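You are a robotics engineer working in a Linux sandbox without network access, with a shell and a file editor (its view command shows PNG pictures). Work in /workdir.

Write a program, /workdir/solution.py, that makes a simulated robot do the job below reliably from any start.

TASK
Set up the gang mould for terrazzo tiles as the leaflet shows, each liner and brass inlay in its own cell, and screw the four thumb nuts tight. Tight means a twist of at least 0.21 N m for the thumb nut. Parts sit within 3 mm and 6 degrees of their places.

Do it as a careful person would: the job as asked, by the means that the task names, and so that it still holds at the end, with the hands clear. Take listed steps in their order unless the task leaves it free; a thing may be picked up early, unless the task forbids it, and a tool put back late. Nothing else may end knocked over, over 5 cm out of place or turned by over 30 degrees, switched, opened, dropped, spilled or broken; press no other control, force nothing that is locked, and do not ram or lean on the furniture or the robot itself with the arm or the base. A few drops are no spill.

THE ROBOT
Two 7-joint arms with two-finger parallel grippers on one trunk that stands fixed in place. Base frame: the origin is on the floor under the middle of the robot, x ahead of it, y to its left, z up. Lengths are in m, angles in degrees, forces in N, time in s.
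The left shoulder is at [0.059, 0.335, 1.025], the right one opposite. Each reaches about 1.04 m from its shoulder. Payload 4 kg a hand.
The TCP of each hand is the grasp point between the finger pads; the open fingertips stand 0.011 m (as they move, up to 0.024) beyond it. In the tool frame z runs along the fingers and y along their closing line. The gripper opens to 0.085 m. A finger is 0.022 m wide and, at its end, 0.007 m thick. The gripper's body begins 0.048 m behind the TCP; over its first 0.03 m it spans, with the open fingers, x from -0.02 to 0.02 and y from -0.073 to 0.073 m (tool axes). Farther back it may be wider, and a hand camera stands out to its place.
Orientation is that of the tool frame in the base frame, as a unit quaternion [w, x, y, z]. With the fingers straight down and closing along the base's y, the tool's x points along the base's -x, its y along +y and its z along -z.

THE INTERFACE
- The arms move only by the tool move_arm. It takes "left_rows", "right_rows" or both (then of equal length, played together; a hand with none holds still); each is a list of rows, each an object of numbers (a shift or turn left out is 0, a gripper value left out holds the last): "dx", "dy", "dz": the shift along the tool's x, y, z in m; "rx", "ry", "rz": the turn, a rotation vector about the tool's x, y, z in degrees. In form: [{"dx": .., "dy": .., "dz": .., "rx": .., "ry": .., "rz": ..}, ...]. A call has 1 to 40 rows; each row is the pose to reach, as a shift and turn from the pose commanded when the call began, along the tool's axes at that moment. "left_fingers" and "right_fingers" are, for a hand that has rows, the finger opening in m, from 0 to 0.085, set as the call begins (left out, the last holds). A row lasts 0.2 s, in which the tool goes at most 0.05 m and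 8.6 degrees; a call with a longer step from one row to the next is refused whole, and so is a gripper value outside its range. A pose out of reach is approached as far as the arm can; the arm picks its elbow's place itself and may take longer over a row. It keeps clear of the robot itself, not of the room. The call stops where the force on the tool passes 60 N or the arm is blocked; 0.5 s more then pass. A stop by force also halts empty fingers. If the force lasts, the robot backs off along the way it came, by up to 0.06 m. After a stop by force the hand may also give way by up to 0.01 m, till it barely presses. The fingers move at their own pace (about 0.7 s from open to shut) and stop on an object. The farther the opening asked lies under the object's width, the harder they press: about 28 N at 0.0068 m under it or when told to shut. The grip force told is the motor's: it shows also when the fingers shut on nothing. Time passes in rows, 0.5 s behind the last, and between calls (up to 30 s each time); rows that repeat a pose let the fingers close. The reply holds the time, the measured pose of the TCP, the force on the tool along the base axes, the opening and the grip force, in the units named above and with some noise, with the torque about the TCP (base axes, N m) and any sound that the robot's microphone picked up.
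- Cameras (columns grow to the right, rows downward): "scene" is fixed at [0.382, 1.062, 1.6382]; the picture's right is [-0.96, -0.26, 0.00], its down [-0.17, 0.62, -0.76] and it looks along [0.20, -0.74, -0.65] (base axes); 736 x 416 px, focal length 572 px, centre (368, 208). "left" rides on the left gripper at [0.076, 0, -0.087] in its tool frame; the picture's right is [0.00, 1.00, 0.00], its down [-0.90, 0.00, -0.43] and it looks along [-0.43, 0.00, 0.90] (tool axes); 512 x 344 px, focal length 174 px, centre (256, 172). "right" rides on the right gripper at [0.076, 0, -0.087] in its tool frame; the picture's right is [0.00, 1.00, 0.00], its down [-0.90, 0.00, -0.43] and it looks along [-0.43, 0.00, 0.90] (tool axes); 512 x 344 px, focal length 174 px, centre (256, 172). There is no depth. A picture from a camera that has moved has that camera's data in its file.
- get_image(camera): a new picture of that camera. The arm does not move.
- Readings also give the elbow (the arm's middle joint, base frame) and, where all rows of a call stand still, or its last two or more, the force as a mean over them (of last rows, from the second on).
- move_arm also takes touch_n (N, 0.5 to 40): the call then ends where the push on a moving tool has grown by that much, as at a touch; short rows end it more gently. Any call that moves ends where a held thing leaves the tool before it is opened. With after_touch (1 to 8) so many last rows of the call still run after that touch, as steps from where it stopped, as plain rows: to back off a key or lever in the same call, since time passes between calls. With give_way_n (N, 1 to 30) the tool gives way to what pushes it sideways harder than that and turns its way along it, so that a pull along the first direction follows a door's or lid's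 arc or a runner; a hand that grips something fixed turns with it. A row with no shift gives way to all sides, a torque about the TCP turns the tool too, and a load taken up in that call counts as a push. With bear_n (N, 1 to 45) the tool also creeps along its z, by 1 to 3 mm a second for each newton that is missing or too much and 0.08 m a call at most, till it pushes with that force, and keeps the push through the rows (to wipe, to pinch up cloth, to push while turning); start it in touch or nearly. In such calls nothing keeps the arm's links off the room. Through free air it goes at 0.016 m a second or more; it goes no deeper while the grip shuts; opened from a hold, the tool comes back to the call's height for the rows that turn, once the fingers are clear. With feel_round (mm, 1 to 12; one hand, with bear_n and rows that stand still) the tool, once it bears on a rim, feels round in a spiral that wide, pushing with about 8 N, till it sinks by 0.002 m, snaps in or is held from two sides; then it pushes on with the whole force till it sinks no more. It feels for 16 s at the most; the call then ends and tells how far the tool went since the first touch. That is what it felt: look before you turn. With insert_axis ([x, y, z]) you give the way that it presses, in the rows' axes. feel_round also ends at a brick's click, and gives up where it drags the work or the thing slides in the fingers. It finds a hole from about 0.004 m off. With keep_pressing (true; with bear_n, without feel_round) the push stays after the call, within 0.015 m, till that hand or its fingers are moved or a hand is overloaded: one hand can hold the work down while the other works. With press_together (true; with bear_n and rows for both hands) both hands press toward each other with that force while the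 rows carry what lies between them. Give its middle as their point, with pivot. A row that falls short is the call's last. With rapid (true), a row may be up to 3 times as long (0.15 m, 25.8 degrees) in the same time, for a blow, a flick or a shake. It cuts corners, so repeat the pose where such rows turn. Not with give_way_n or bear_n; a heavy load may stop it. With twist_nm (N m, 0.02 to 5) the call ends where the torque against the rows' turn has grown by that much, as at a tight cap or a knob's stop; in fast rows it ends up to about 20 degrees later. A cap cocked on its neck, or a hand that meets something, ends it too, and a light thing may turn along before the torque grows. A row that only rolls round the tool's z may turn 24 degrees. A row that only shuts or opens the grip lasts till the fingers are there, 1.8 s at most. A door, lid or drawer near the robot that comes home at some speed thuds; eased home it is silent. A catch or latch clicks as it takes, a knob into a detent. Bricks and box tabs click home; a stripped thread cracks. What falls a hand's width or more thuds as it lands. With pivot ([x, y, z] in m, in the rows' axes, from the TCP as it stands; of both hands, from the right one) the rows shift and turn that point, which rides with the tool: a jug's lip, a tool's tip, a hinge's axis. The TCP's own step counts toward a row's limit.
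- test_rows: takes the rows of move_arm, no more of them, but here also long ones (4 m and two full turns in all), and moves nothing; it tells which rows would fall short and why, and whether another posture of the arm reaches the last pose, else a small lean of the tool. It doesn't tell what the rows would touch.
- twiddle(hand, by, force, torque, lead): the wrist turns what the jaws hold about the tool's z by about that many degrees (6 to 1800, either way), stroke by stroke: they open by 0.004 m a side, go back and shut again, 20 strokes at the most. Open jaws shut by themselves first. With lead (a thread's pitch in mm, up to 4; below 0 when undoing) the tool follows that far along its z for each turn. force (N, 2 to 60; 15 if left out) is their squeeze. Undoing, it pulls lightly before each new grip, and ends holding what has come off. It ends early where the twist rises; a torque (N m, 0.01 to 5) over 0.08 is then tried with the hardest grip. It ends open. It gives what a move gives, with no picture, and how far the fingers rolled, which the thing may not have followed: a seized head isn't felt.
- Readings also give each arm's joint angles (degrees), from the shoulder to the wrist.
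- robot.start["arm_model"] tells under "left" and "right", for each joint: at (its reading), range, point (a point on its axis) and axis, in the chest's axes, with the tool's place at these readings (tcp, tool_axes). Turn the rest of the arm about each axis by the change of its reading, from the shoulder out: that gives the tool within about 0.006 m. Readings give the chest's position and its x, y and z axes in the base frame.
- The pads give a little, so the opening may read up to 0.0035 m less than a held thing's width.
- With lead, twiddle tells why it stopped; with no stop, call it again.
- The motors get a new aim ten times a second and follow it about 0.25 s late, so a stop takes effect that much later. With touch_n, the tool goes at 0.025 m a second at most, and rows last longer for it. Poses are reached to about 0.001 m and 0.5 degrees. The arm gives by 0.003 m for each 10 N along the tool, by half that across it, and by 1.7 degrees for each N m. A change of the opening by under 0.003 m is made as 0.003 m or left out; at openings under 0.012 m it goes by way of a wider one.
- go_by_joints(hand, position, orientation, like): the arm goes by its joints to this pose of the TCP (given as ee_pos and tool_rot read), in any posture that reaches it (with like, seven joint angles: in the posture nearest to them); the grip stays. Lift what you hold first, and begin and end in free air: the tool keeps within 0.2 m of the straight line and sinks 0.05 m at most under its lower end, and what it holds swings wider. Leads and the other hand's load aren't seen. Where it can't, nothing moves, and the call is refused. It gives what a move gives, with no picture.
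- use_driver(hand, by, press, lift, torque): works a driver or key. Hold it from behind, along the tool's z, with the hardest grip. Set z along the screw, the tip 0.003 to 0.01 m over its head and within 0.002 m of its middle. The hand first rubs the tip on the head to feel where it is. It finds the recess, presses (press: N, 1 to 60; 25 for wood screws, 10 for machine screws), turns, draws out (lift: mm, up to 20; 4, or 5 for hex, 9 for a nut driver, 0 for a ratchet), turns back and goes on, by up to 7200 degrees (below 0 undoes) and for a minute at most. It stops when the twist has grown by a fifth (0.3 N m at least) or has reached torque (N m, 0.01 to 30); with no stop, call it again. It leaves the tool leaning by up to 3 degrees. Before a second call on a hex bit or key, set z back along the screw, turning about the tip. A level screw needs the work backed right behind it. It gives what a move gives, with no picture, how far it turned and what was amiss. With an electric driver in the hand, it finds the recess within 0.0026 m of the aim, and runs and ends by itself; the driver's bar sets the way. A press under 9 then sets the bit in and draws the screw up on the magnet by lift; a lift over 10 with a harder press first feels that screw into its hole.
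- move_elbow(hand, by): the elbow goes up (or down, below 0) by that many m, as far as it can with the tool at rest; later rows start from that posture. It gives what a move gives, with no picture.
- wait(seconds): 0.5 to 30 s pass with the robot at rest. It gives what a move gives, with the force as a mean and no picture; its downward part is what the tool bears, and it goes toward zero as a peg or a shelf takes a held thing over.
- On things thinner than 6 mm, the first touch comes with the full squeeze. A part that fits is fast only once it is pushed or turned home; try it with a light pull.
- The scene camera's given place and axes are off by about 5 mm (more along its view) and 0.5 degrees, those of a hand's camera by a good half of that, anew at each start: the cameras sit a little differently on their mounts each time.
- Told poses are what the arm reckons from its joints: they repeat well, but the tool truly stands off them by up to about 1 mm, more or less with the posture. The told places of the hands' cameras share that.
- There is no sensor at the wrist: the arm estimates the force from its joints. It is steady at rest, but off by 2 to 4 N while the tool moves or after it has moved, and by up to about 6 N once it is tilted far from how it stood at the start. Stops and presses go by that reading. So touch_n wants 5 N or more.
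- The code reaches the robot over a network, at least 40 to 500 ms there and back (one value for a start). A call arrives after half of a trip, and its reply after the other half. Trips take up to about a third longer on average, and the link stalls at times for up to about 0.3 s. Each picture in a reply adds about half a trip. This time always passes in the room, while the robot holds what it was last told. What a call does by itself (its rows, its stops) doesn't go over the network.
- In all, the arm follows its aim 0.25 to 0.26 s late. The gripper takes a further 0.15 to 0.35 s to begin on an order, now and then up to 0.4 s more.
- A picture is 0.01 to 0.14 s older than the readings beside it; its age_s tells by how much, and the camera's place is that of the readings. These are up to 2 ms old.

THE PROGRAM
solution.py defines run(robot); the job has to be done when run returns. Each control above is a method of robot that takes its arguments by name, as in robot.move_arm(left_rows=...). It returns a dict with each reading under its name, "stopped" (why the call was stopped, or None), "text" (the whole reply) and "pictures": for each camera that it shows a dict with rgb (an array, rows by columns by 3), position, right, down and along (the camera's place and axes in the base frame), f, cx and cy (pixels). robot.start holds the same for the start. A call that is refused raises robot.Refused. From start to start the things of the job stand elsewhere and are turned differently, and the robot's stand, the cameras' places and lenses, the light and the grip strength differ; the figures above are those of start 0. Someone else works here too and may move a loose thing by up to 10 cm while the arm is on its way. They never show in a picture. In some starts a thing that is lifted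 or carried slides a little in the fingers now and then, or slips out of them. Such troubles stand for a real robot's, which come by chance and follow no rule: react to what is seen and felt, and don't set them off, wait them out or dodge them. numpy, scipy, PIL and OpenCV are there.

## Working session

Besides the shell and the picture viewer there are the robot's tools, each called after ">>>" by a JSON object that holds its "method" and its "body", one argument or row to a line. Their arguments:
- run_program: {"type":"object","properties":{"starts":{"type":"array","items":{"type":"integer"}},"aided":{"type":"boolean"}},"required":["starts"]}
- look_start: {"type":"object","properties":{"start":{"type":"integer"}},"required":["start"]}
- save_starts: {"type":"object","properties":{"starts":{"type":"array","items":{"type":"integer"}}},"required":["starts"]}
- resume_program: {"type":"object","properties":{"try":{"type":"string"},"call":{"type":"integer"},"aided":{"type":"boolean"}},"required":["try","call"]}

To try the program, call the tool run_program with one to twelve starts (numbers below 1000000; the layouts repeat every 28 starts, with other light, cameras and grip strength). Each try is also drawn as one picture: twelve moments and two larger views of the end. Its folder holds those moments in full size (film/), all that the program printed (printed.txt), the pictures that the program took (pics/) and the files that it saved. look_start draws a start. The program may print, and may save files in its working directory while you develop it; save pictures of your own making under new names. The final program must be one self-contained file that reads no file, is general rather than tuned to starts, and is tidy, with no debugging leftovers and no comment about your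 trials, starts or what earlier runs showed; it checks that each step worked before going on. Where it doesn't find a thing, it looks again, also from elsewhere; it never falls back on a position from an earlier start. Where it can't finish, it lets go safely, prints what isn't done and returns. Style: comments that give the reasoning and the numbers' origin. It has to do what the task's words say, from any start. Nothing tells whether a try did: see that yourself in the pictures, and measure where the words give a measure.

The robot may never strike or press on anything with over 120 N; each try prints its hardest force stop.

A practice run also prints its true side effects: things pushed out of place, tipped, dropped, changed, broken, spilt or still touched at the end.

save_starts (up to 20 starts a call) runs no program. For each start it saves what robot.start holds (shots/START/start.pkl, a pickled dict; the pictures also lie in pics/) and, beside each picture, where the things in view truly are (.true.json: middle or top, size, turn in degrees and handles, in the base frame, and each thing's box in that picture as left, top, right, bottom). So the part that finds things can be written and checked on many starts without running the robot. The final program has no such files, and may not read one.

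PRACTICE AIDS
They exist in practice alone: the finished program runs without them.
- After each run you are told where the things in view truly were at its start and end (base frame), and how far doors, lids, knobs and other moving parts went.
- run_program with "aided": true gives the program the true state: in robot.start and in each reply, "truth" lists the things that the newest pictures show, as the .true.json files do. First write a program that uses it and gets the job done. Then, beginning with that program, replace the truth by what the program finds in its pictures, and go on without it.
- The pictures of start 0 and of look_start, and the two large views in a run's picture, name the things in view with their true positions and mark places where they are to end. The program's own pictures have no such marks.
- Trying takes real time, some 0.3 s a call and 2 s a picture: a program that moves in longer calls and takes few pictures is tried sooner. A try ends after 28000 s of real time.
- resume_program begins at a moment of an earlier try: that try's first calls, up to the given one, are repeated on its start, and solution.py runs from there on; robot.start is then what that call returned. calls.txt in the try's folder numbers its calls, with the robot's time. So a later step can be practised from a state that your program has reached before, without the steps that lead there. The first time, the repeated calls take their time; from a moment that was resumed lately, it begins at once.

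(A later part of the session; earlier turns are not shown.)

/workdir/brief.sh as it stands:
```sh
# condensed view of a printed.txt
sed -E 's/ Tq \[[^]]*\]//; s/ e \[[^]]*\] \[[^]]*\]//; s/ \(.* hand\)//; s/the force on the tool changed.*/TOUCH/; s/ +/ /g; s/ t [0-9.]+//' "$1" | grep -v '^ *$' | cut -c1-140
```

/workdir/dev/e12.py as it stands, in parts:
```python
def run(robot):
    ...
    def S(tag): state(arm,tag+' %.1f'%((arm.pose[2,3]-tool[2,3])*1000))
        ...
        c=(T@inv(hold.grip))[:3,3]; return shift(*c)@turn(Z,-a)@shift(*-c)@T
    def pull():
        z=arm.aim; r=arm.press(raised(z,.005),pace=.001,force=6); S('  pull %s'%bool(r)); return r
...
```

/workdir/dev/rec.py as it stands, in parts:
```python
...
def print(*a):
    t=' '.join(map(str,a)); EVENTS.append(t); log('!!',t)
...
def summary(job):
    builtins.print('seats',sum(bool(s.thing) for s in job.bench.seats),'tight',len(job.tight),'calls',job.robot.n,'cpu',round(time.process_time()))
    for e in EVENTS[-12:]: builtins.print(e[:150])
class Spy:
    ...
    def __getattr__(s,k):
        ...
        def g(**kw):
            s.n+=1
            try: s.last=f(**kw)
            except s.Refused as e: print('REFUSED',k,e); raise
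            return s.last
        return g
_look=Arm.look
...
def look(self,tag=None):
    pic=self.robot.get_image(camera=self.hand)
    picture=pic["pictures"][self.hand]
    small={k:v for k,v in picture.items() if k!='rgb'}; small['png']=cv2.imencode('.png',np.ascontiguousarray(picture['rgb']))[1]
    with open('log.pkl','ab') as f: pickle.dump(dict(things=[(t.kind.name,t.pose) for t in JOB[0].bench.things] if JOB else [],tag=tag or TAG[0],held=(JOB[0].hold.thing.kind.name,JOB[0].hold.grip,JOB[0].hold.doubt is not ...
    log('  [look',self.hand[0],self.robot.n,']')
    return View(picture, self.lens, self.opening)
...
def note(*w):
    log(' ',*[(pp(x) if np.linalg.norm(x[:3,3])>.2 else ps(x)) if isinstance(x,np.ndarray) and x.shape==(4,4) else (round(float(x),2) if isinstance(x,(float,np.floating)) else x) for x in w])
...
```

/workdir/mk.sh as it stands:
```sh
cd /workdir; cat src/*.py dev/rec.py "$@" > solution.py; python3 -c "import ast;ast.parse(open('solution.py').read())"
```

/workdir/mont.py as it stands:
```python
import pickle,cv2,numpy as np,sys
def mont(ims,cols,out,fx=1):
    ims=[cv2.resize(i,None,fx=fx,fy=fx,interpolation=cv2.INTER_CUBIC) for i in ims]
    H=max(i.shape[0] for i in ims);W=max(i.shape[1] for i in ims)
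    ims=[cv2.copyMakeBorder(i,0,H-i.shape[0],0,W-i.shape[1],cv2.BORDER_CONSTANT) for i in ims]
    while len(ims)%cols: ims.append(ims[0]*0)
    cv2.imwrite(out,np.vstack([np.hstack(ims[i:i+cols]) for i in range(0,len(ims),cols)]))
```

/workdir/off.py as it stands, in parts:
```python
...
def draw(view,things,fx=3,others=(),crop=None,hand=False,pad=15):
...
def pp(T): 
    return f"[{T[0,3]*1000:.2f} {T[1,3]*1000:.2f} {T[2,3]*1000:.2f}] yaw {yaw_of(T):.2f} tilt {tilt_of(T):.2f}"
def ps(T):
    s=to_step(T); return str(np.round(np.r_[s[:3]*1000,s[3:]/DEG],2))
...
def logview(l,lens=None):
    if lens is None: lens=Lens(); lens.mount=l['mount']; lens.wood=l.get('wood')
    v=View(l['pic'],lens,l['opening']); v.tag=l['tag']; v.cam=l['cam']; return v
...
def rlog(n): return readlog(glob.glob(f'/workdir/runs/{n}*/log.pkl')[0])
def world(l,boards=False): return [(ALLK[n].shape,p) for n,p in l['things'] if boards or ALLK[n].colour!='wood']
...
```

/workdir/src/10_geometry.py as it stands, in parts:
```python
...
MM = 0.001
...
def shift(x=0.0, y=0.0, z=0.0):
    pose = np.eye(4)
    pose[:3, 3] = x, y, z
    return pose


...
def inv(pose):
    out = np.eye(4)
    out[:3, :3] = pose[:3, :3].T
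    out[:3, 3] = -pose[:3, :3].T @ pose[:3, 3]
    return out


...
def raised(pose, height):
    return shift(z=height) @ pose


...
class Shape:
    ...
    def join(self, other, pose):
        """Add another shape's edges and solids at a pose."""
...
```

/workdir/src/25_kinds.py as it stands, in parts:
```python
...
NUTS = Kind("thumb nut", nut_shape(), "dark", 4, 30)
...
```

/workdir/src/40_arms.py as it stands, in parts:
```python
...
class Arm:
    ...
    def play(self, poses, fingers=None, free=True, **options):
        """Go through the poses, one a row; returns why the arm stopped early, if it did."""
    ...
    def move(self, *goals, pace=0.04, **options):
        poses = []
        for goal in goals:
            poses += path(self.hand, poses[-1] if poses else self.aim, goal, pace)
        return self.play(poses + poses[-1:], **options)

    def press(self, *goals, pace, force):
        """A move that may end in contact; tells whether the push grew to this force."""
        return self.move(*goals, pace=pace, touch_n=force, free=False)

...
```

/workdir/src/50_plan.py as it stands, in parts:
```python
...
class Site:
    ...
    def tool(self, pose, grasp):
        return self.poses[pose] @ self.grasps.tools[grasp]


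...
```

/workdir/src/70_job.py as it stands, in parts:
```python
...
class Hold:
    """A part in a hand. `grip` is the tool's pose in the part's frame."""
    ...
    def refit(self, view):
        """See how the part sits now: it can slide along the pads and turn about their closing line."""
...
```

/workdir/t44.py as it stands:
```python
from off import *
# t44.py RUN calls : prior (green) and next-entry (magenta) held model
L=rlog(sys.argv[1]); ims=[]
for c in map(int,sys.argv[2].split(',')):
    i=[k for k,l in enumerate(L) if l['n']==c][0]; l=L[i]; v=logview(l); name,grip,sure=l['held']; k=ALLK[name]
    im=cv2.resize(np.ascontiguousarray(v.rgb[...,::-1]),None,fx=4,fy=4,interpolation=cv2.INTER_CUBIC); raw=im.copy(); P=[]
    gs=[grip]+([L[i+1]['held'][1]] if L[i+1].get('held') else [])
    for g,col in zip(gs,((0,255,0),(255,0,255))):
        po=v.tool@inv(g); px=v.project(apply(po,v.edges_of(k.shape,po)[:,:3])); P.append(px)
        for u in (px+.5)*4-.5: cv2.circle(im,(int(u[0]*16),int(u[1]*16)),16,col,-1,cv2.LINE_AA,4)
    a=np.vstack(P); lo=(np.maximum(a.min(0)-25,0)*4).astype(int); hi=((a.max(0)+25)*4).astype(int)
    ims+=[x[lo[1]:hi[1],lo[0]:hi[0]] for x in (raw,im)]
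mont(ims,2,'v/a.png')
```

>>> {"method": "resume_program", "body": {
  "try": "023_start2",
  "call": 339,
  "aided": true
}}

```text
start 2: the program ran to its end; ended at 902 s after 82 calls; force stops 0; side effects: gang nut0 is still touched; picture: runs/026_start2/film.png
truly, at the start (base frame, m): gang mould base middle [0.747, 0.001, 0.767], turned -95.0 degrees; slotted side middle [0.712, 0.209, 0.771], turned -1.0 degrees; clamp strap middle [0.715, 0.381, 0.761], turned -1.0 degrees; slotted side middle [0.713, 0.266, 0.771], turned -1.0 degrees; clamp strap middle [0.714, 0.324, 0.761], turned -1.0 degrees; divider middle [0.585, -0.245, 0.77], turned -90.0 degrees; divider middle [0.635, -0.245, 0.77], turned -90.0 degrees; divider middle [0.685, -0.245, 0.77], turned -90.0 degrees; divider middle [0.735, -0.245, 0.77], turned -90.0 degrees; divider middle [0.785, -0.245, 0.77], turned -90.0 degrees; round inlay middle [0.606, -0.329, 0.758], turned -143.0 degrees; red liner middle [0.568, -0.057, 0.756], turned 71.0 degrees; square inlay middle [0.536, -0.27, 0.755], turned 1.0 degrees; blue liner middle [0.572, 0.106, 0.756], turned -86.0 degrees; green liner middle [0.587, -0.128, 0.755], turned -86.0 degrees; hexagon inlay middle [0.685, -0.334, 0.758], turned -90.0 degrees
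truly, at the end (base frame, m): gang mould base middle [0.713, 0.016, 0.767], turned -87.0 degrees; slotted side middle [0.663, 0.014, 0.765], turned -87.0 degrees; clamp strap middle [0.762, 0.02, 0.783], turned -87.0 degrees; slotted side middle [0.763, 0.019, 0.765], turned 93.0 degrees; clamp strap middle [0.663, 0.014, 0.783], turned -87.0 degrees; divider middle [0.707, 0.133, 0.772], turned 3.0 degrees; divider middle [0.713, 0.016, 0.772], turned -177.0 degrees; divider middle [0.716, -0.041, 0.772], turned -177.0 degrees; divider middle [0.71, 0.074, 0.772], turned -177.0 degrees; divider middle [0.718, -0.099, 0.772], turned 3.0 degrees; round inlay middle [0.7, 0.104, 0.769], turned 142.0 degrees; red liner middle [0.708, 0.104, 0.758], turned -88.0 degrees; square inlay middle [0.702, 0.045, 0.769], turned 2.0 degrees; blue liner middle [0.711, 0.045, 0.758], turned -88.0 degrees; green liner middle [0.714, -0.013, 0.757], turned -87.0 degrees; hexagon inlay middle [0.708, -0.071, 0.769], turned 152.0 degrees
resuming /workdir/runs/023_start2/ck_15.pkl 0.0
seats 16 tight 0 calls 421 cpu 3
```

```bash
cd /workdir && bash brief.sh runs/026_start2/trace.txt | cut -c1-110
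```

```text
resuming /workdir/runs/023_start2/ck_15.pkl 0.001999999999998181
 [look l 341 ]
 [look r 344 ]
 plan thumb nut 1 right True 0.86 10.0 30.0 6.0 6.0
 [look r 346 ]
 confirm thumb nut 0.58 0.51 [ 0.48 -1. 0. 0. 0. 0.08]
gripped 30.0 r [ 552.3 -428. 777.7] F [-2. 2.4 1.7] w 30.0 33.8 
 [look r 350 ]
 held 0.75 0.48 0.49 0.29 [ 1.74 0.02 0. 0.01 0.01 -0.04]
 [look r 355 ]
 held 0.76 0.5 0.51 0.51 [ 0.34 -0.02 -0.7 -0. 0.22 0.01]
 mould 0.48 0.48 1400 [-2.13 -0.3 -0.05 -0.01 -0. -0.16]
off 3.5 down 7.7 r [658.6 103.9 823.8] F [-0.1 1.7 2.9] w 30.0 34.0 10: TOUCH
 pull False 12.8 r [658.3 104. 828.9] F [-0.4 1.2 2.1] w 30.0 33.7 
 bear 7.8 r [659.8 104.7 823.9] F [-1.2 0.5 6.1] w 30.0 33.7 
 pull False 8.7 r [659.7 104.5 824.8] F [-0.2 1.6 2.6] w 30.0 33.9 
 turned 28 7.7 r [660. 105.3 823.8] F [-2. 2.1 4.6] w 30.0 33.6 
 pull False 9.8 r [658.8 104.7 825.9] F [-2.4 2.4 0.4] w 30.0 33.9 
 [look r 366 ]
 held 0.52 0.41 0.44 0.35 [ 0.2 -0.02 -0.21 0.01 0.28 -0. ]
off 2.5 down 7.8 r [659.4 103.5 823.9] F [-2. 1.7 1.7] w 30.0 34.1 11: TOUCH
 pull False 12.3 r [659.2 103.7 828.4] F [-1.3 2.4 -0.6] w 30.0 33.9 
 bear 7.8 r [661.5 104.9 823.9] F [-3.3 0.8 5. ] w 30.0 33.7 
 pull False 7.8 r [660.8 104.9 823.9] F [-1.5 2. 2.9] w 30.0 33.9 
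 turned 28 7.7 r [661.7 105.7 823.8] F [-0.4 1.9 5.7] w 30.0 33.7 
 pull False 8.5 r [660.2 105.9 824.6] F [-1. 2.5 1.2] w 30.0 34.1 
 [look r 377 ]
 held 0.48 0.37 0.33 0.41 [ 0.2 -0.01 -0.18 0. 0.13 -0.02]
off 1.8 down 7.7 r [659. 102.8 823.8] F [-2.2 1.6 1.4] w 30.0 33.8 10: TOUCH
 pull False 12.2 r [659.3 102.9 828.3] F [-1.4 2.8 0.1] w 30.0 33.8 
 bear 7.8 r [660.7 104.1 823.9] F [-2.6 0.9 5.6] w 30.0 34.1 
 pull False 7.9 r [660.6 104.1 824. ] F [-1.1 1.9 2.5] w 30.0 33.5 
 turned 28 7.7 r [661.1 104.9 823.8] F [-1.4 0.3 8. ] w 30.0 33.6 
 pull False 8.4 r [659.8 104.9 824.5] F [-1.9 0.6 2.2] w 30.0 34.0 
 [look r 388 ]
 held 0.51 0.39 0.36 0.41 [ 0.16 -0.03 -0.18 0.02 -0.29 -0.04]
off 1.2 down 7.8 r [658.7 102.1 823.9] F [-1.2 0.1 2.2] w 30.0 33.5 10: TOUCH
 pull False 12.5 r [658.7 102.3 828.6] F [-1. 0.7 1.3] w 30.0 34.2 
 bear 7.8 r [659.1 102.8 823.9] F [-1.8 -0.4 5.4] w 30.0 34.0 
 pull False 7.8 r [659.2 102.9 823.9] F [-0.5 0.8 1.7] w 30.0 34.1 
 turned 28 7.8 r [660.8 103.9 823.9] F [-0.5 1.3 3.3] w 30.0 33.6 
 pull False 8.4 r [659.1 103.7 824.5] F [-0.3 2.5 -1. ] w 30.0 33.7 
 [look r 399 ]
 held 0.53 0.39 0.34 0.26 [ 0.18 -0.02 -0.11 0. 0.18 -0.04]
off 0.6 down 7.3 r [658.2 99.4 823.4] F [-2. -0.8 2.2] w 30.0 34.4 9: TOUCH
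 pull False 12.0 r [658.9 101.1 828.1] F [-2.4 2.9 1. ] w 30.0 34.1 
 bear 7.4 r [658.4 100.2 823.5] F [-4.4 -3.2 5.8] w 30.0 33.4 
 pull False 7.5 r [658.4 100.3 823.6] F [-4.7 -2.9 2.1] w 30.0 33.9 
 turned 28 7.3 r [658. 100.5 823.4] F [-4.1 -3.6 5.6] w 30.0 33.7 
 pull False 7.3 r [658. 100.5 823.4] F [-1.5 -1.7 0.1] w 30.0 33.9 
 [look r 410 ]
 held 0.5 0.33 0.43 0.27 [ 0.96 -0.02 0.02 -0. 0.26 -0. ]
off 0 down 7.5 r [658.3 100.1 823.6] F [-1.9 -1.1 -6.4] w 30.0 33.7 
 pull False 7.5 r [658.3 100.1 823.6] F [ 0.7 0.6 -7.8] w 30.0 34.0 
 bear 7.5 r [658.3 100.2 823.6] F [-7. -6.2 4.4] w 30.0 33.8 
 pull False 7.5 r [658.3 100.2 823.6] F [-7.3 -7.2 3.4] w 30.0 33.9 
 turned 28 7.4 r [657.9 100.5 823.5] F [-6.3 -4.3 7. ] w 30.0 33.3 
 pull False 7.5 r [657.9 100.6 823.6] F [-3.6 -2.1 1.3] w 30.0 33.9 
 [look r 421 ]
 held 0.49 0.34 0.25 0.41 [ 1.09 -0.02 -0.21 0. 0.23 -0.06]
```

```bash
cd /workdir && sed -n '358,366p;400,414p' runs/026_start2/calls.txt | cut -c1-330; grep -m2 -h 'sank' runs/023_start3/trace.txt | cut -c1-300; grep -n 'bear_n' -r dev/e*.py | cut -c1-200
```

```text
358 793.0 s move_arm
359 795.9 s move_arm
360 797.0 s move_arm
361 799.0 s move_arm
362 801.2 s move_arm
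363 802.6 s move_arm
364 804.6 s move_arm
365 806.0 s move_arm
366 806.0 s get_image
400 867.7 s move_arm
401 870.1 s move_arm
402 872.1 s move_arm
403 874.7 s move_arm
404 875.9 s move_arm
405 877.9 s move_arm
406 879.5 s move_arm
407 880.9 s move_arm
408 882.9 s move_arm
409 884.3 s move_arm
410 884.4 s get_image
411 886.5 s move_arm
412 888.3 s move_arm
413 890.3 s move_arm
414 892.3 s move_arm
felt 0.7 [ 1.3 -0.6] r [778.7 -87.5 782.6] e [0. 0. 0.] [0. 0. 0.] F [-0.6 -1.4  4. ] Tq [-0.21, -0.1, -0.11] w 30.0 36.6 t 134.0  3 (right hand): it sank and bears again, or is held fro 
felt 3.8 [-0.3 -1.1] r [ 711.7 -166.2  791.1] e [0. 0. 0.] [0. 0. 0.] F [-0.  -2.   6.9] Tq [0.1, 0.14, -0.03] w 32.5 37.3 t 449.0  3 (right hand): it sank and bears again, or is held fro 
dev/e12.py:20:            arm.press(raised(T,.003),pace=.001,force=6); arm.play([arm.aim]*3,bear_n=8); S('  bear')
dev/e12.py:24:            arm.play([spin(A,a) for a in (7,14,21,28)],bear_n=6); S('  turned 28')
```

```bash
cd /workdir && python3 - <<'E'
s=open('dev/rec.py').read()
s=s.replace("""            return s.last
""","""            with open('replies.txt','a') as h: builtins.print('#',s.n,k,{a:(b if not a.endswith('rows') else (len(b),[round(x*(1000 if i<3 else 1),1) for i,x in enumerate(b[-1].values())])) for a,b in kw.items()},'\\n',s.last.get('text'),file=h)
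            return s.last
""")
open('dev/rec.py','w').write(s)
s=open('dev/e12.py').read()
s=s[:s.index('    def pull():')]+'''    def W(tag): arm.note(job.robot.wait(seconds=0.5)); S(tag)
    def pull():
        for i in range(4):
            arm.play([raised(arm.aim,.002)]*2,free=False); W('   up')
    for off in (2.5,-2.5,0):
        T=shift(y=(off-1)*MM)@tool
        arm.move(raised(T,.016),raised(T,.012),pace=.003); arm.press(raised(T,.003),pace=.001,force=6); W(f'off {off} down')
        pull()
        arm.press(raised(T,.003),pace=.001,force=6); arm.play([arm.aim]*3,bear_n=8); S('  bear'); W('  wait')
        pull()
        arm.move(raised(arm.aim,.002),pace=.002); hold.doubt=Hold.PUSHED; g=hold.grip; hold.refit(arm.look()); hold.grip=g
    summary(job)
'''
open('dev/e13.py','w').write(s)
E
bash mk.sh dev/e13.py
```

```text
(no output)
```

>>> {"method": "resume_program", "body": {
  "try": "023_start2",
  "call": 339,
  "aided": true
}}

```text
start 2: the program ran to its end; ended at 873 s after 88 calls; force stops 0; side effects: gang nut0 is still touched; picture: runs/027_start2/film.png
truly, at the start (base frame, m): gang mould base middle [0.747, 0.001, 0.767], turned -95.0 degrees; slotted side middle [0.712, 0.209, 0.771], turned -1.0 degrees; clamp strap middle [0.715, 0.381, 0.761], turned -1.0 degrees; slotted side middle [0.713, 0.266, 0.771], turned -1.0 degrees; clamp strap middle [0.714, 0.324, 0.761], turned -1.0 degrees; divider middle [0.585, -0.245, 0.77], turned -90.0 degrees; divider middle [0.635, -0.245, 0.77], turned -90.0 degrees; divider middle [0.685, -0.245, 0.77], turned -90.0 degrees; divider middle [0.735, -0.245, 0.77], turned -90.0 degrees; divider middle [0.785, -0.245, 0.77], turned -90.0 degrees; round inlay middle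 [0.606, -0.329, 0.758], turned -143.0 degrees; red liner middle [0.568, -0.057, 0.756], turned 71.0 degrees; square inlay middle [0.536, -0.27, 0.755], turned 1.0 degrees; blue liner middle [0.572, 0.106, 0.756], turned -86.0 degrees; green liner middle [0.587, -0.128, 0.755], turned -86.0 degrees; hexagon inlay middle [0.685, -0.334, 0.758], turned -90.0 degrees
truly, at the end (base frame, m): gang mould base middle [0.713, 0.016, 0.767], turned -87.0 degrees; slotted side middle [0.663, 0.014, 0.765], turned -87.0 degrees; clamp strap middle [0.762, 0.019, 0.783], turned -87.0 degrees; slotted side middle [0.763, 0.019, 0.765], turned 93.0 degrees; clamp strap middle [0.663, 0.014, 0.783], turned -87.0 degrees; divider middle [0.707, 0.132, 0.772], turned 3.0 degrees; divider middle [0.714, 0.016, 0.772], turned -177.0 degrees; divider middle [0.716, -0.042, 0.772], turned -177.0 degrees; divider middle [0.71, 0.074, 0.772], turned -177.0 degrees; divider middle [0.718, -0.099, 0.772], turned 3.0 degrees; round inlay middle [0.7, 0.104, 0.769], turned 142.0 degrees; red liner middle [0.708, 0.104, 0.758], turned -88.0 degrees; square inlay middle [0.703, 0.044, 0.769], turned 2.0 degrees; blue liner middle [0.711, 0.045, 0.758], turned -88.0 degrees; hexagon inlay middle [0.708, -0.071, 0.769], turned 152.0 degrees; thumb nut middle [0.659, 0.101, 0.806], turned -71.0 degrees
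resuming /workdir/runs/023_start2/ck_15.pkl 0.0
seats 16 tight 0 calls 427 cpu 2
```

```bash
cd /workdir && bash brief.sh runs/027_start2/trace.txt | cut -c1-110 | sed -n '12,$p' | sed 's/ w .*//'; grep -m1 -A30 'bear_n' runs/027_start2/replies.txt | cut -c1-400 | grep -v left_
```

```text
 mould 0.49 0.49 1414 [-2.03 -0.71 -0.05 -0.01 0. -0.18]
off 2.5 down 7.7 r [658.8 101.7 824.3] F [-3. 0.3 5.8]
 up 7.7 r [658.4 101.3 824.3] F [-1.3 1.6 4.4]
 up 7.7 r [658.4 101.3 824.3] F [-1.2 1.4 3.8]
 up 9.0 r [658. 101.1 825.6] F [-1.4 2. 0.8]
 up 11.0 r [657.8 100.8 827.6] F [-0.5 1.7 1.7]
 bear 7.7 r [658.1 101.2 824.3] F [-2.3 0.2 7.7]
 wait 7.7 r [658.3 101.3 824.3] F [-2.2 0.4 7.9]
 up 7.7 r [658.5 101.4 824.3] F [-1.5 0.8 5.6]
 up 7.6 r [658.8 100.7 824.2] F [-1. 2.7 4.5]
 up 7.3 r [658. 98.6 823.9] F [-3.5 -1.3 3.2]
 up 11.1 r [658.3 100.6 827.7] F [-1.5 1.7 0.9]
 [look r 379 ]
 held 0.58 0.5 0.5 0.51 [ 0.56 0. -0.07 0.04 0.49 -0.31]
off -2.5 down 8.0 r [658.1 97.8 824.6] F [-3. 5.3 0.7]
 up 9.8 r [658.7 96. 826.4] F [-1.7 1.4 1.5]
 up 11.9 r [658.6 95.9 828.5] F [-1.9 1.4 0.9]
 up 14.1 r [658.6 95.7 830.7] F [-1.6 1.4 1.2]
 up 16.0 r [658.4 95.8 832.6] F [-2.1 2.4 0.4]
 bear 7.0 r [657.8 97.6 823.6] F [-4.2 2.9 6.5]
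 wait 7.0 r [657.8 97.6 823.6] F [-4.5 2.4 7.5]
 up 7.0 r [657.8 97.6 823.6] F [-3.6 3. 5. ]
 up 7.0 r [657.8 97.6 823.6] F [-2.8 3.6 2.7]
 up 7.0 r [657.8 97.6 823.6] F [-2.6 5.6 0.3]
 up 7.0 r [657.8 97.6 823.6] F [-1.7 6.4 -2.1]
 [look r 403 ]
 held 0.13 0.13 0.16 0.17 [ -0.59 0.06 2.66 0. -14.53 0.01]
off 0 down 7.2 r [657.8 97.7 823.8] F [-1.7 1.4 1.3]
 up 9.2 r [658.5 97.7 825.8] F [-1.6 1.3 1.2]
 up 11.0 r [658.4 97.6 827.6] F [-0.4 1.4 0.8]
 up 12.8 r [658.5 97.4 829.4] F [-0.9 1.1 1. ]
 up 14.8 r [658.4 97.5 831.4] F [-1.2 0.9 0.9]
 bear 7.2 r [658. 97.9 823.8] F [-5.4 -0.2 6. ]
 wait 7.2 r [658. 97.9 823.8] F [-6.4 -0.9 7.7]
 up 7.2 r [658. 97.9 823.8] F [-5.6 -0.3 5.4]
 up 7.2 r [658. 97.9 823.8] F [-4.8 0.4 3. ]
 up 7.2 r [658. 97.9 823.8] F [-4. 0.9 0.7]
 up 9.0 r [658.5 98. 825.6] F [-2.7 1.1 -1.3]
 [look r 427 ]
 held 0.15 0.12 0.16 0.18 [ -0.41 0.05 2.63 0. -14.16 0.02]
# 368 move_arm {'bear_n': 8, 'right_rows': (3, [0.0, 0.0, 0.0, 0.0, 0.0, 0.0])} 
 time_s: 804.8
right_ee_pos: [0.6581, 0.1012, 0.8243]
right_tool_rot: [-0.052, 0.776, 0.625, 0.067]
right_force: [-2.3, 0.2, 7.9]
right_mean force: [-2.34, 0.23, 7.72]
right_ft_torque: [-0.41, -0.06, 0.04]
right_gripper_width: 0.03
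right_gripper_force: 33.6
right_joint angles: [29.2, 68.7, -16.0, 32.0, 8.8, 73.0, 41.4]
right_elbow: [0.4039, -0.144, 1.1799]
right joints allow a turn about the tool's z of: [230.0, -140.0]
chest position: [-0.0002, 0.0001, 1.0248]
chest axes: [[1.0, 0.0, 0.0002], [0.0, 1.0, 0.0001], [-0.0002, -0.0001, 1.0]]
# 369 wait {'seconds': 0.5} 
 time_s: 805.9
```

```bash
cd /workdir && python3 - <<'E'
from off import *
L=rlog('027_start2')
for l in L: print(l['n'],l['cam'],ps(l['mount']),pp(dict(l['things'])['base']),[t['centre'] for t in l['truth'] if t['name'].startswith(('gang','thumb'))], l['held'] and pp(logview(l).tool@inv(l['held'][1])))
ims=[]
for i in (4,6):
    l=L[i]; v=logview(l); W=[w for w in world(L[min(i+1,len(L)-1)]) if w[0] is not NUTS.shape]+[(NUTS.shape,v.tool@inv(L[5]['held'][1]))]
    ims.append(draw(v,W,4)[:900,350:1700])
mont(ims[:1],1,'v/a.png')
E
```

```text
341 left [ 1.88 -0.04  2.57 -0.05 -0.01 -0.02] [713.47 14.69 740.00] yaw -87.04 tilt 0.00 [[0.713, 0.016, 0.767], [0.552, -0.426, 0.756], [0.661, -0.454, 0.747], [0.72, -0.398, 0.756]] None
344 right [-0.59 -0.4  -0.01  0.1  -0.01  0.15] [713.47 14.69 740.00] yaw -87.04 tilt 0.00 [[0.713, 0.016, 0.767], [0.552, -0.426, 0.756], [0.661, -0.454, 0.747], [0.72, -0.398, 0.756]] None
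346 right [-0.6   0.33  1.13  0.06 -0.02  0.14] [713.47 14.69 740.00] yaw -87.04 tilt 0.00 [[0.713, 0.016, 0.767], [0.552, -0.426, 0.756], [0.661, -0.454, 0.747], [0.72, -0.398, 0.756]] None
350 right [-0.6   0.33  1.13  0.06 -0.02  0.14] [713.47 14.69 740.00] yaw -87.04 tilt 0.00 [[0.713, 0.016, 0.767], [0.552, -0.426, 0.757], [0.661, -0.454, 0.747], [0.72, -0.398, 0.756]] [552.49 -425.30 748.98] yaw 6.40 tilt 0.07
355 right [-0.6   0.33  1.13  0.06 -0.02  0.14] [713.47 14.69 740.00] yaw -87.04 tilt 0.00 [[0.713, 0.016, 0.767]] [658.69 99.24 808.89] yaw 3.01 tilt 0.19
379 right [-0.6   0.33  1.13  0.06 -0.02  0.14] [712.65 16.69 740.00] yaw -87.21 tilt 0.00 [[0.713, 0.016, 0.767]] [658.79 103.17 799.85] yaw 2.52 tilt 0.21
403 right [-0.6   0.33  1.13  0.06 -0.02  0.14] [712.65 16.69 740.00] yaw -87.21 tilt 0.00 [[0.713, 0.016, 0.767]] [658.51 99.37 797.17] yaw 3.04 tilt 0.11
427 right [-0.6   0.33  1.13  0.06 -0.02  0.14] [712.65 16.69 740.00] yaw -87.21 tilt 0.00 [[0.713, 0.016, 0.767]] [659.00 100.78 797.49] yaw 2.50 tilt 0.38
```

View /workdir/v/a.png

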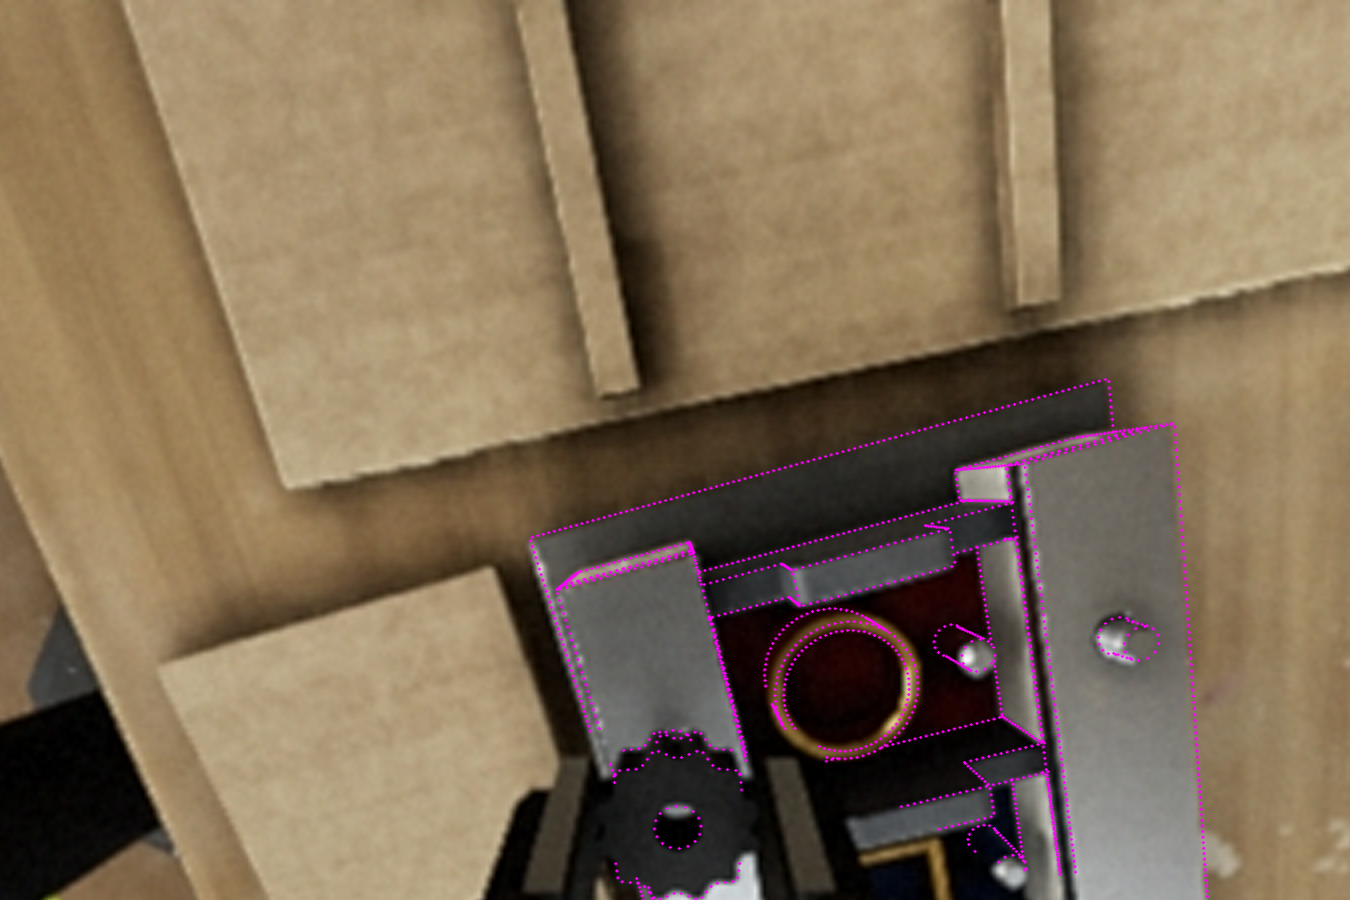

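```bash
cd /workdir && python3 - <<'E'
from off import *
L=rlog('027_start2')
print(pp(logview(L[3]).tool@inv(L[4]['held'][1])), pp(logview(L[3]).tool), pp(logview(L[2]).tool))
for l in L[3:]: print(l['n'],ps(inv(l['held'][1])))
E
python3 t44.py 027_start2 350,355,379,403; grep -m1 -B1 -A3 'stopped in' runs/027_start2/replies.txt | cut -c1-400
```

```text
[552.40 -425.89 748.98] yaw 6.36 tilt 0.06 [552.05 -428.13 777.78] yaw -98.79 tilt 170.15 [551.51 -426.20 839.48] yaw -100.28 tilt 169.96
350 [ -2.1    0.    28.87 137.69 105.65  11.95]
355 [ -2.69   0.    28.77 137.67 105.69  11.93]
379 [ -3.12  -0.04  29.45 137.81 105.8   11.64]
403 [ -3.12  -0.04  29.45 137.81 105.8   11.64]
427 [ -3.12  -0.04  29.45 137.81 105.8   11.64]
chest axes: [[1.0, 0.0, 0.0], [0.0, 1.0, -0.0001], [0.0, 0.0001, 1.0]]
stopped in row 6 (right hand): the force on the tool changed by as much as was asked; the commanded pose now lies on the row's line, as far along as the tool got
# 382 wait {'seconds': 0.5} 
 time_s: 820.0
left_ee_pos: [0.4997, 0.5198, 0.9498]
```

View /workdir/v/a.png

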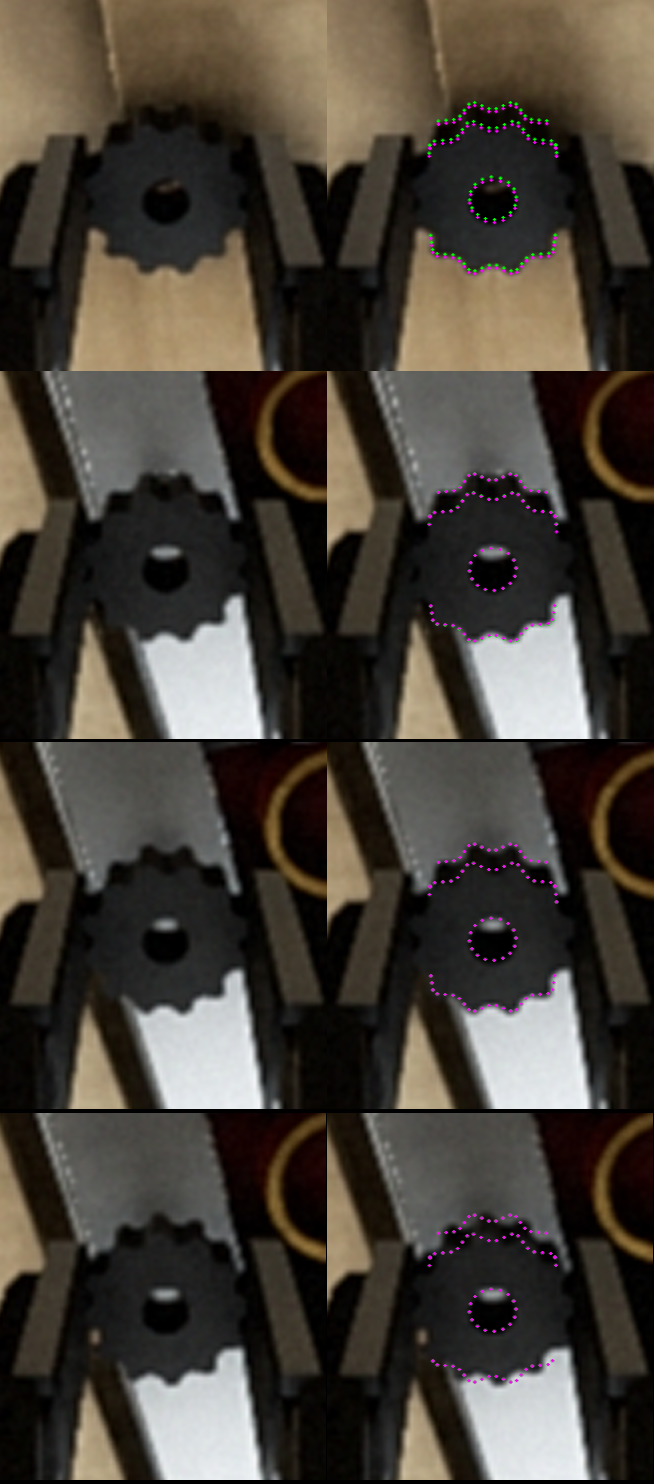

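```bash
cd /workdir && grep 'down\|pull' runs/026_start2/trace.txt | head -8 | cut -c1-100; grep -A2 '^# 35[1-9]' runs/027_start2/replies.txt | grep -v '^--' | cut -c1-160 | grep -v time_s; grep -A12 '^# 35[1-9]' runs/027_start2/replies.txt | grep 'right_ee_pos\|right_tool_rot' | paste - -
```

```text
off 3.5 down 7.7 r [658.6 103.9 823.8] e [ 0.  -0.1 -0. ] [-0.19  0.07  0.02] F [-0.1  1.7  2.9] Tq 
  pull False 12.8 r [658.3 104.  828.9] e [-0.3  0.   0.1] [-0.1   0.15  0.03] F [-0.4  1.2  2.1] Tq
  pull False 8.7 r [659.7 104.5 824.8] e [-0.1 -0.2 -4.1] [0.02 0.16 0.01] F [-0.2  1.6  2.6] Tq [-0
  pull False 9.8 r [658.8 104.7 825.9] e [-1.2 -0.6 -2.9] [-0.11  0.2   0.22] F [-2.4  2.4  0.4] Tq 
off 2.5 down 7.8 r [659.4 103.5 823.9] e [1.  0.2 0.1] [ 0.16 -0.45 -0.11] F [-2.   1.7  1.7] Tq [-0
  pull False 12.3 r [659.2 103.7 828.4] e [ 0.8  0.4 -0.4] [ 0.07 -0.52 -0.12] F [-1.3  2.4 -0.6] Tq
  pull False 7.8 r [660.8 104.9 823.9] e [-0.7  0.  -5. ] [-0.15  0.17  0.1 ] F [-1.5  2.   2.9] Tq 
  pull False 8.5 r [660.2 105.9 824.6] e [-1.5  0.2 -4.2] [-0.05  0.35  0.12] F [-1.   2.5  1.2] Tq 
# 351 move_arm {'right_rows': (5, [2.1, -0.0, -11.8, 0.0, -0.0, -0.0])} 
left_ee_pos: [0.4996, 0.5197, 0.9498]
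# 352 move_arm {'right_rows': (3, [9.1, -0.0, -52.1, 0.0, -0.0, -0.0])} 
left_ee_pos: [0.4997, 0.5197, 0.9498]
# 353 move_arm {'right_rows': (15, [527.0, 29.0, 92.2, -0.6, -0.0, 3.6])} 
left_ee_pos: [0.4996, 0.5198, 0.9499]
# 354 move_arm {'touch_n': 12, 'right_rows': (2, [-0.8, 0.5, 4.7, 0.0, 0.0, 0.1])} 
left_ee_pos: [0.4997, 0.5197, 0.9497]
# 355 get_image {'camera': 'right'} 
 taken
# 356 move_arm {'right_rows': (6, [2.2, -1.2, 10.0, 0.0, -0.3, 0.2])} 
left_ee_pos: [0.4996, 0.5197, 0.9498]
# 357 move_arm {'touch_n': 6, 'right_rows': (10, [-1.4, 0.1, 8.7, -0.1, -0.0, -0.0])} 
left_ee_pos: [0.4995, 0.5197, 0.9499]
# 358 wait {'seconds': 0.5} 
left_ee_pos: [0.4995, 0.5197, 0.9499]
# 359 move_arm {'right_rows': (2, [0.3, 0.0, -2.0, 0.0, 0.0, 0.0])} 
left_ee_pos: [0.4996, 0.5197, 0.9498]
right_ee_pos: [0.5526, -0.4282, 0.7903]	right_tool_rot: [-0.056, 0.755, 0.65, 0.065]
right_ee_pos: [0.5518, -0.4286, 0.8429]	right_tool_rot: [-0.056, 0.755, 0.65, 0.065]
right_ee_pos: [0.658, 0.0968, 0.8424]	right_tool_rot: [-0.054, 0.773, 0.628, 0.069]
right_ee_pos: [0.6584, 0.0967, 0.8382]	right_tool_rot: [-0.054, 0.773, 0.628, 0.069]
right_ee_pos: [0.6578, 0.1007, 0.8281]	right_tool_rot: [-0.056, 0.776, 0.625, 0.065]
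right_ee_pos: [0.6587, 0.1016, 0.8243]	right_tool_rot: [-0.055, 0.776, 0.624, 0.066]
right_ee_pos: [0.6588, 0.1017, 0.8243]	right_tool_rot: [-0.055, 0.776, 0.624, 0.067]
right_ee_pos: [0.6587, 0.1016, 0.8243]	right_tool_rot: [-0.055, 0.776, 0.624, 0.068]
```

```bash
cd /workdir && python3 - <<'E'
from off import *
for r in ('026_start2','027_start2'):
  L=rlog(r)
  for l in L[2:6]: print(r,l['n'],ps(l['mount']),pp(logview(l).tool)[:24],l['held'] and ps(inv(l['held'][1])),pp(dict(l['things'])['base'])[:16])
E
grep -h 'confirm\|held' runs/027_start2/trace.txt | head -3; python3 t44.py 026_start2 350,355
```

```text
026_start2 346 [-0.58  0.31  1.17  0.06 -0.02  0.14] [551.81 -426.53 839.77]  None [713.47 14.69 74
026_start2 350 [-0.58  0.31  1.17  0.06 -0.02  0.14] [551.97 -427.41 777.05]  [ -2.12   0.    28.47 137.6  105.58  12.15] [713.47 14.69 74
026_start2 355 [-0.58  0.31  1.17  0.06 -0.02  0.14] [658.31 98.27 837.06] ya [ -3.83   0.03  28.16 137.56 105.63  12.12] [713.47 14.69 74
026_start2 366 [-0.58  0.31  1.17  0.06 -0.02  0.14] [659.58 105.40 830.57] y [ -4.26   0.    28.81 137.69 105.71  11.88] [713.06 16.80 74
027_start2 346 [-0.6   0.33  1.13  0.06 -0.02  0.14] [551.51 -426.20 839.48]  None [713.47 14.69 74
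027_start2 350 [-0.6   0.33  1.13  0.06 -0.02  0.14] [552.05 -428.13 777.78]  [ -2.1    0.    28.87 137.69 105.65  11.95] [713.47 14.69 74
027_start2 355 [-0.6   0.33  1.13  0.06 -0.02  0.14] [658.12 96.99 837.69] ya [ -2.69   0.    28.77 137.67 105.69  11.93] [713.47 14.69 74
027_start2 379 [-0.6   0.33  1.13  0.06 -0.02  0.14] [658.35 101.42 829.41] y [ -3.12  -0.04  29.45 137.81 105.8   11.64] [712.65 16.69 74
  confirm thumb nut 0.58 0.5 [ 0.47 -1.24  0.    0.    0.    0.22]
  held 0.71 0.49 0.47 0.49 [ 0.6   0.    0.    0.    0.01 -0.03]
  held 0.72 0.48 0.49 0.48 [ 0.35 -0.04 -0.75 -0.    0.25  0.  ]
```

View /workdir/v/a.png

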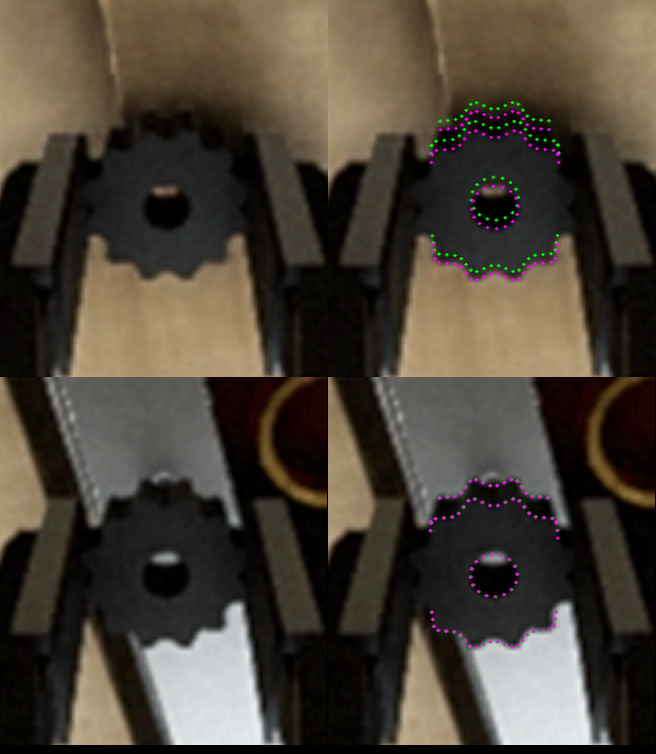

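```bash
cd /workdir && for s in 0 1 2 3 7 8; do awk -v s=$s '/^  plan/{p=$2" "$3" "$4" "$5} /^(down|felt)/{if($1=="down"){if(n>1)print s,p,o; o="";n=0;}; if($1=="down"){pp=p}; o=o" "$2; n++; if($1=="felt"&&0)print} /checkpoint/{if(n>1)print s,pp,o; n=0;o=""}' runs/023_start$s/trace.txt; done | cut -c1-80 | column -c 200
```

```text
bash: column: command not found
```

```bash
cd /workdir && cat > t54.py <<'E'
import glob,sys
# insertions that needed more than the first lowering
for d in sorted(sum([glob.glob(f'runs/{r}_*') for r in sys.argv[1].split(',')],[])):
    out=[];n=0
    for line in open(d+'/trace.txt'):
        w=line.split()
        if not w: continue
        if w[0]=='plan': p=line.split('plan')[1].split(' True')[0].split(' False')[0].strip().replace('slotted side, ','').replace(' left',' l').replace(' right',' r')+' '+w[-4]
        if w[0]=='[look': c=w[2]
        if w[0] in('down','nut'): out.append([p+' @'+c,w[1]]); n+=1
        if w[0]=='felt': out[-1].append(w[1]+line[line.index('['):line.index(']')+1].replace('  ',' '))
    print(d[5:],n,'; '.join(' '.join(o) for o in out if len(o)>2))
E
python3 t54.py 023
```

```text
023_start0 20 pin side l 35.0 @69 29.7 0.0[0.5 1.8]; strap, pin side l 30.0 @324 8.0 -0.4[2.5 1.6]; strap, plain side l 5.0 @343 16.3 7.9[0.2 2.9] 0.3[-1.2 1.9]; thumb nut 3 l 20.0 @580 10.0 9.6[0.9 1. ] 8.8[1.1 1.3]; thumb nut 4 r 20.0 @708 10.4 7.9[ 4.7 -3.6]
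023_start1 20 pin side r 35.0 @56 36.1 0.1[ 0.5 -0.6]; plain side l 5.0 @76 36.1 0.1[-0.8 -0.3]; green liner r 5.0 @94 26.8 -0.2[0.2 0.9]; red liner l 5.0 @112 26.0 -0.4[-1.8 -1.9]; blue liner l 5.0 @162 25.9 0.5[-2.3 1. ]; divider 2 r 15.0 @262 9.0 -0.0[ 0.3 -2. ]; divider 3 r 10.0 @279 3.1 2.1[-0.2 -1.4]; thumb nut 4 r 25.0 @728 9.4 6.5[-0.8 -2.3]
023_start2 20 pin side l 25.0 @71 36.3 0.4[0.6 0.8]; plain side l -0.0 @89 33.0 0.4[-1.7 0.7]; green liner r 5.0 @107 26.2 0.7[-1. -0.7]; blue liner l -0.0 @143 28.1 0.2[-1. 0.]; yellow liner r -0.0 @160 26.4 0.3[-0.5 0.6]; round inlay r 15.0 @179 7.3 -3.0[-3.9 1. ]; square inlay l 5.0 @196 4.4 1.1[-2.8 -0.4]; hexagon inlay r -0.0 @214 4.2 0.3[-3.3 -0.1]; divider 1 l 20.0 @232 9.1 0.3[-0.9 1.6]; thumb nut 4 r 10.0 @675 15.1 13.3[ 2.4 -2. ] 13.2[ 2.1 -1.9] 12.3[ 2.4 -1.7]
023_start3 24 pin side r 25.0 @56 36.4 0.7[ 1.3 -0.6]; hexagon inlay r 10.0 @224 3.4 3.8[-0.3 -1.1] 3.3[ 1.5 -0.2] 2.9[ 1.3 -1.1]; hexagon inlay r 10.0 @232 3.7 3.1[ 0.9 -1.3] 3.1[ 0.9 -0.5] 3.7[3. 1.1]; hexagon inlay r 10.0 @240 2.8 2.7[-0.1 -0. ] 2.5[ 0.3 -0.7] 2.4[0.8 1.5]; hexagon inlay r 10.0 @248 4.1 3.9[-0.4 2.1] 3.8[-0.3 2.1] 3.9[-1. -1.2]; divider 1 r 15.0 @314 3.3 2.5[-0.7 -2.3]; divider 2 r 10.0 @331 5.2 4.9[0.4 0.6] 4.4[ 1.5 -1.9] 4.2[ 3.7 -1.5]; divider 2 r 10.0 @340 31.5 26.5[-0.2 0.1] 24.8[1.2 2.9] 23.0[1.9 4.8]; divider 5 r 5.0 @398 9.4 0.2[-1.2 -1.9]; thumb nut 2 r -0.0 @576 14.3 13.8[0.6 2.2] 12.9[1.2 2.1] 11.5[0.8 2.2]
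023_start7 5 plain side l -0.0 @70 37.7 1.7[1.5 1. ]; green liner l -0.0 @87 28.0 0.5[1.2 0.5]; red liner l -0.0 @105 27.8 0.2[ 0.6 -0.1]
023_start8 21 plain side r 35.0 @75 37.3 1.8[ 0.6 -0.3]; blue liner r 5.0 @161 11.8 10.9[ 4.1 -0.1] 10.6[3. 0.5] 10.7[ 1.9 -0.3]; yellow liner l 10.0 @190 28.2 0.2[-0.6 -1.4]; divider 5 r 20.0 @326 25.7 -4.1[1. 9.3]
```

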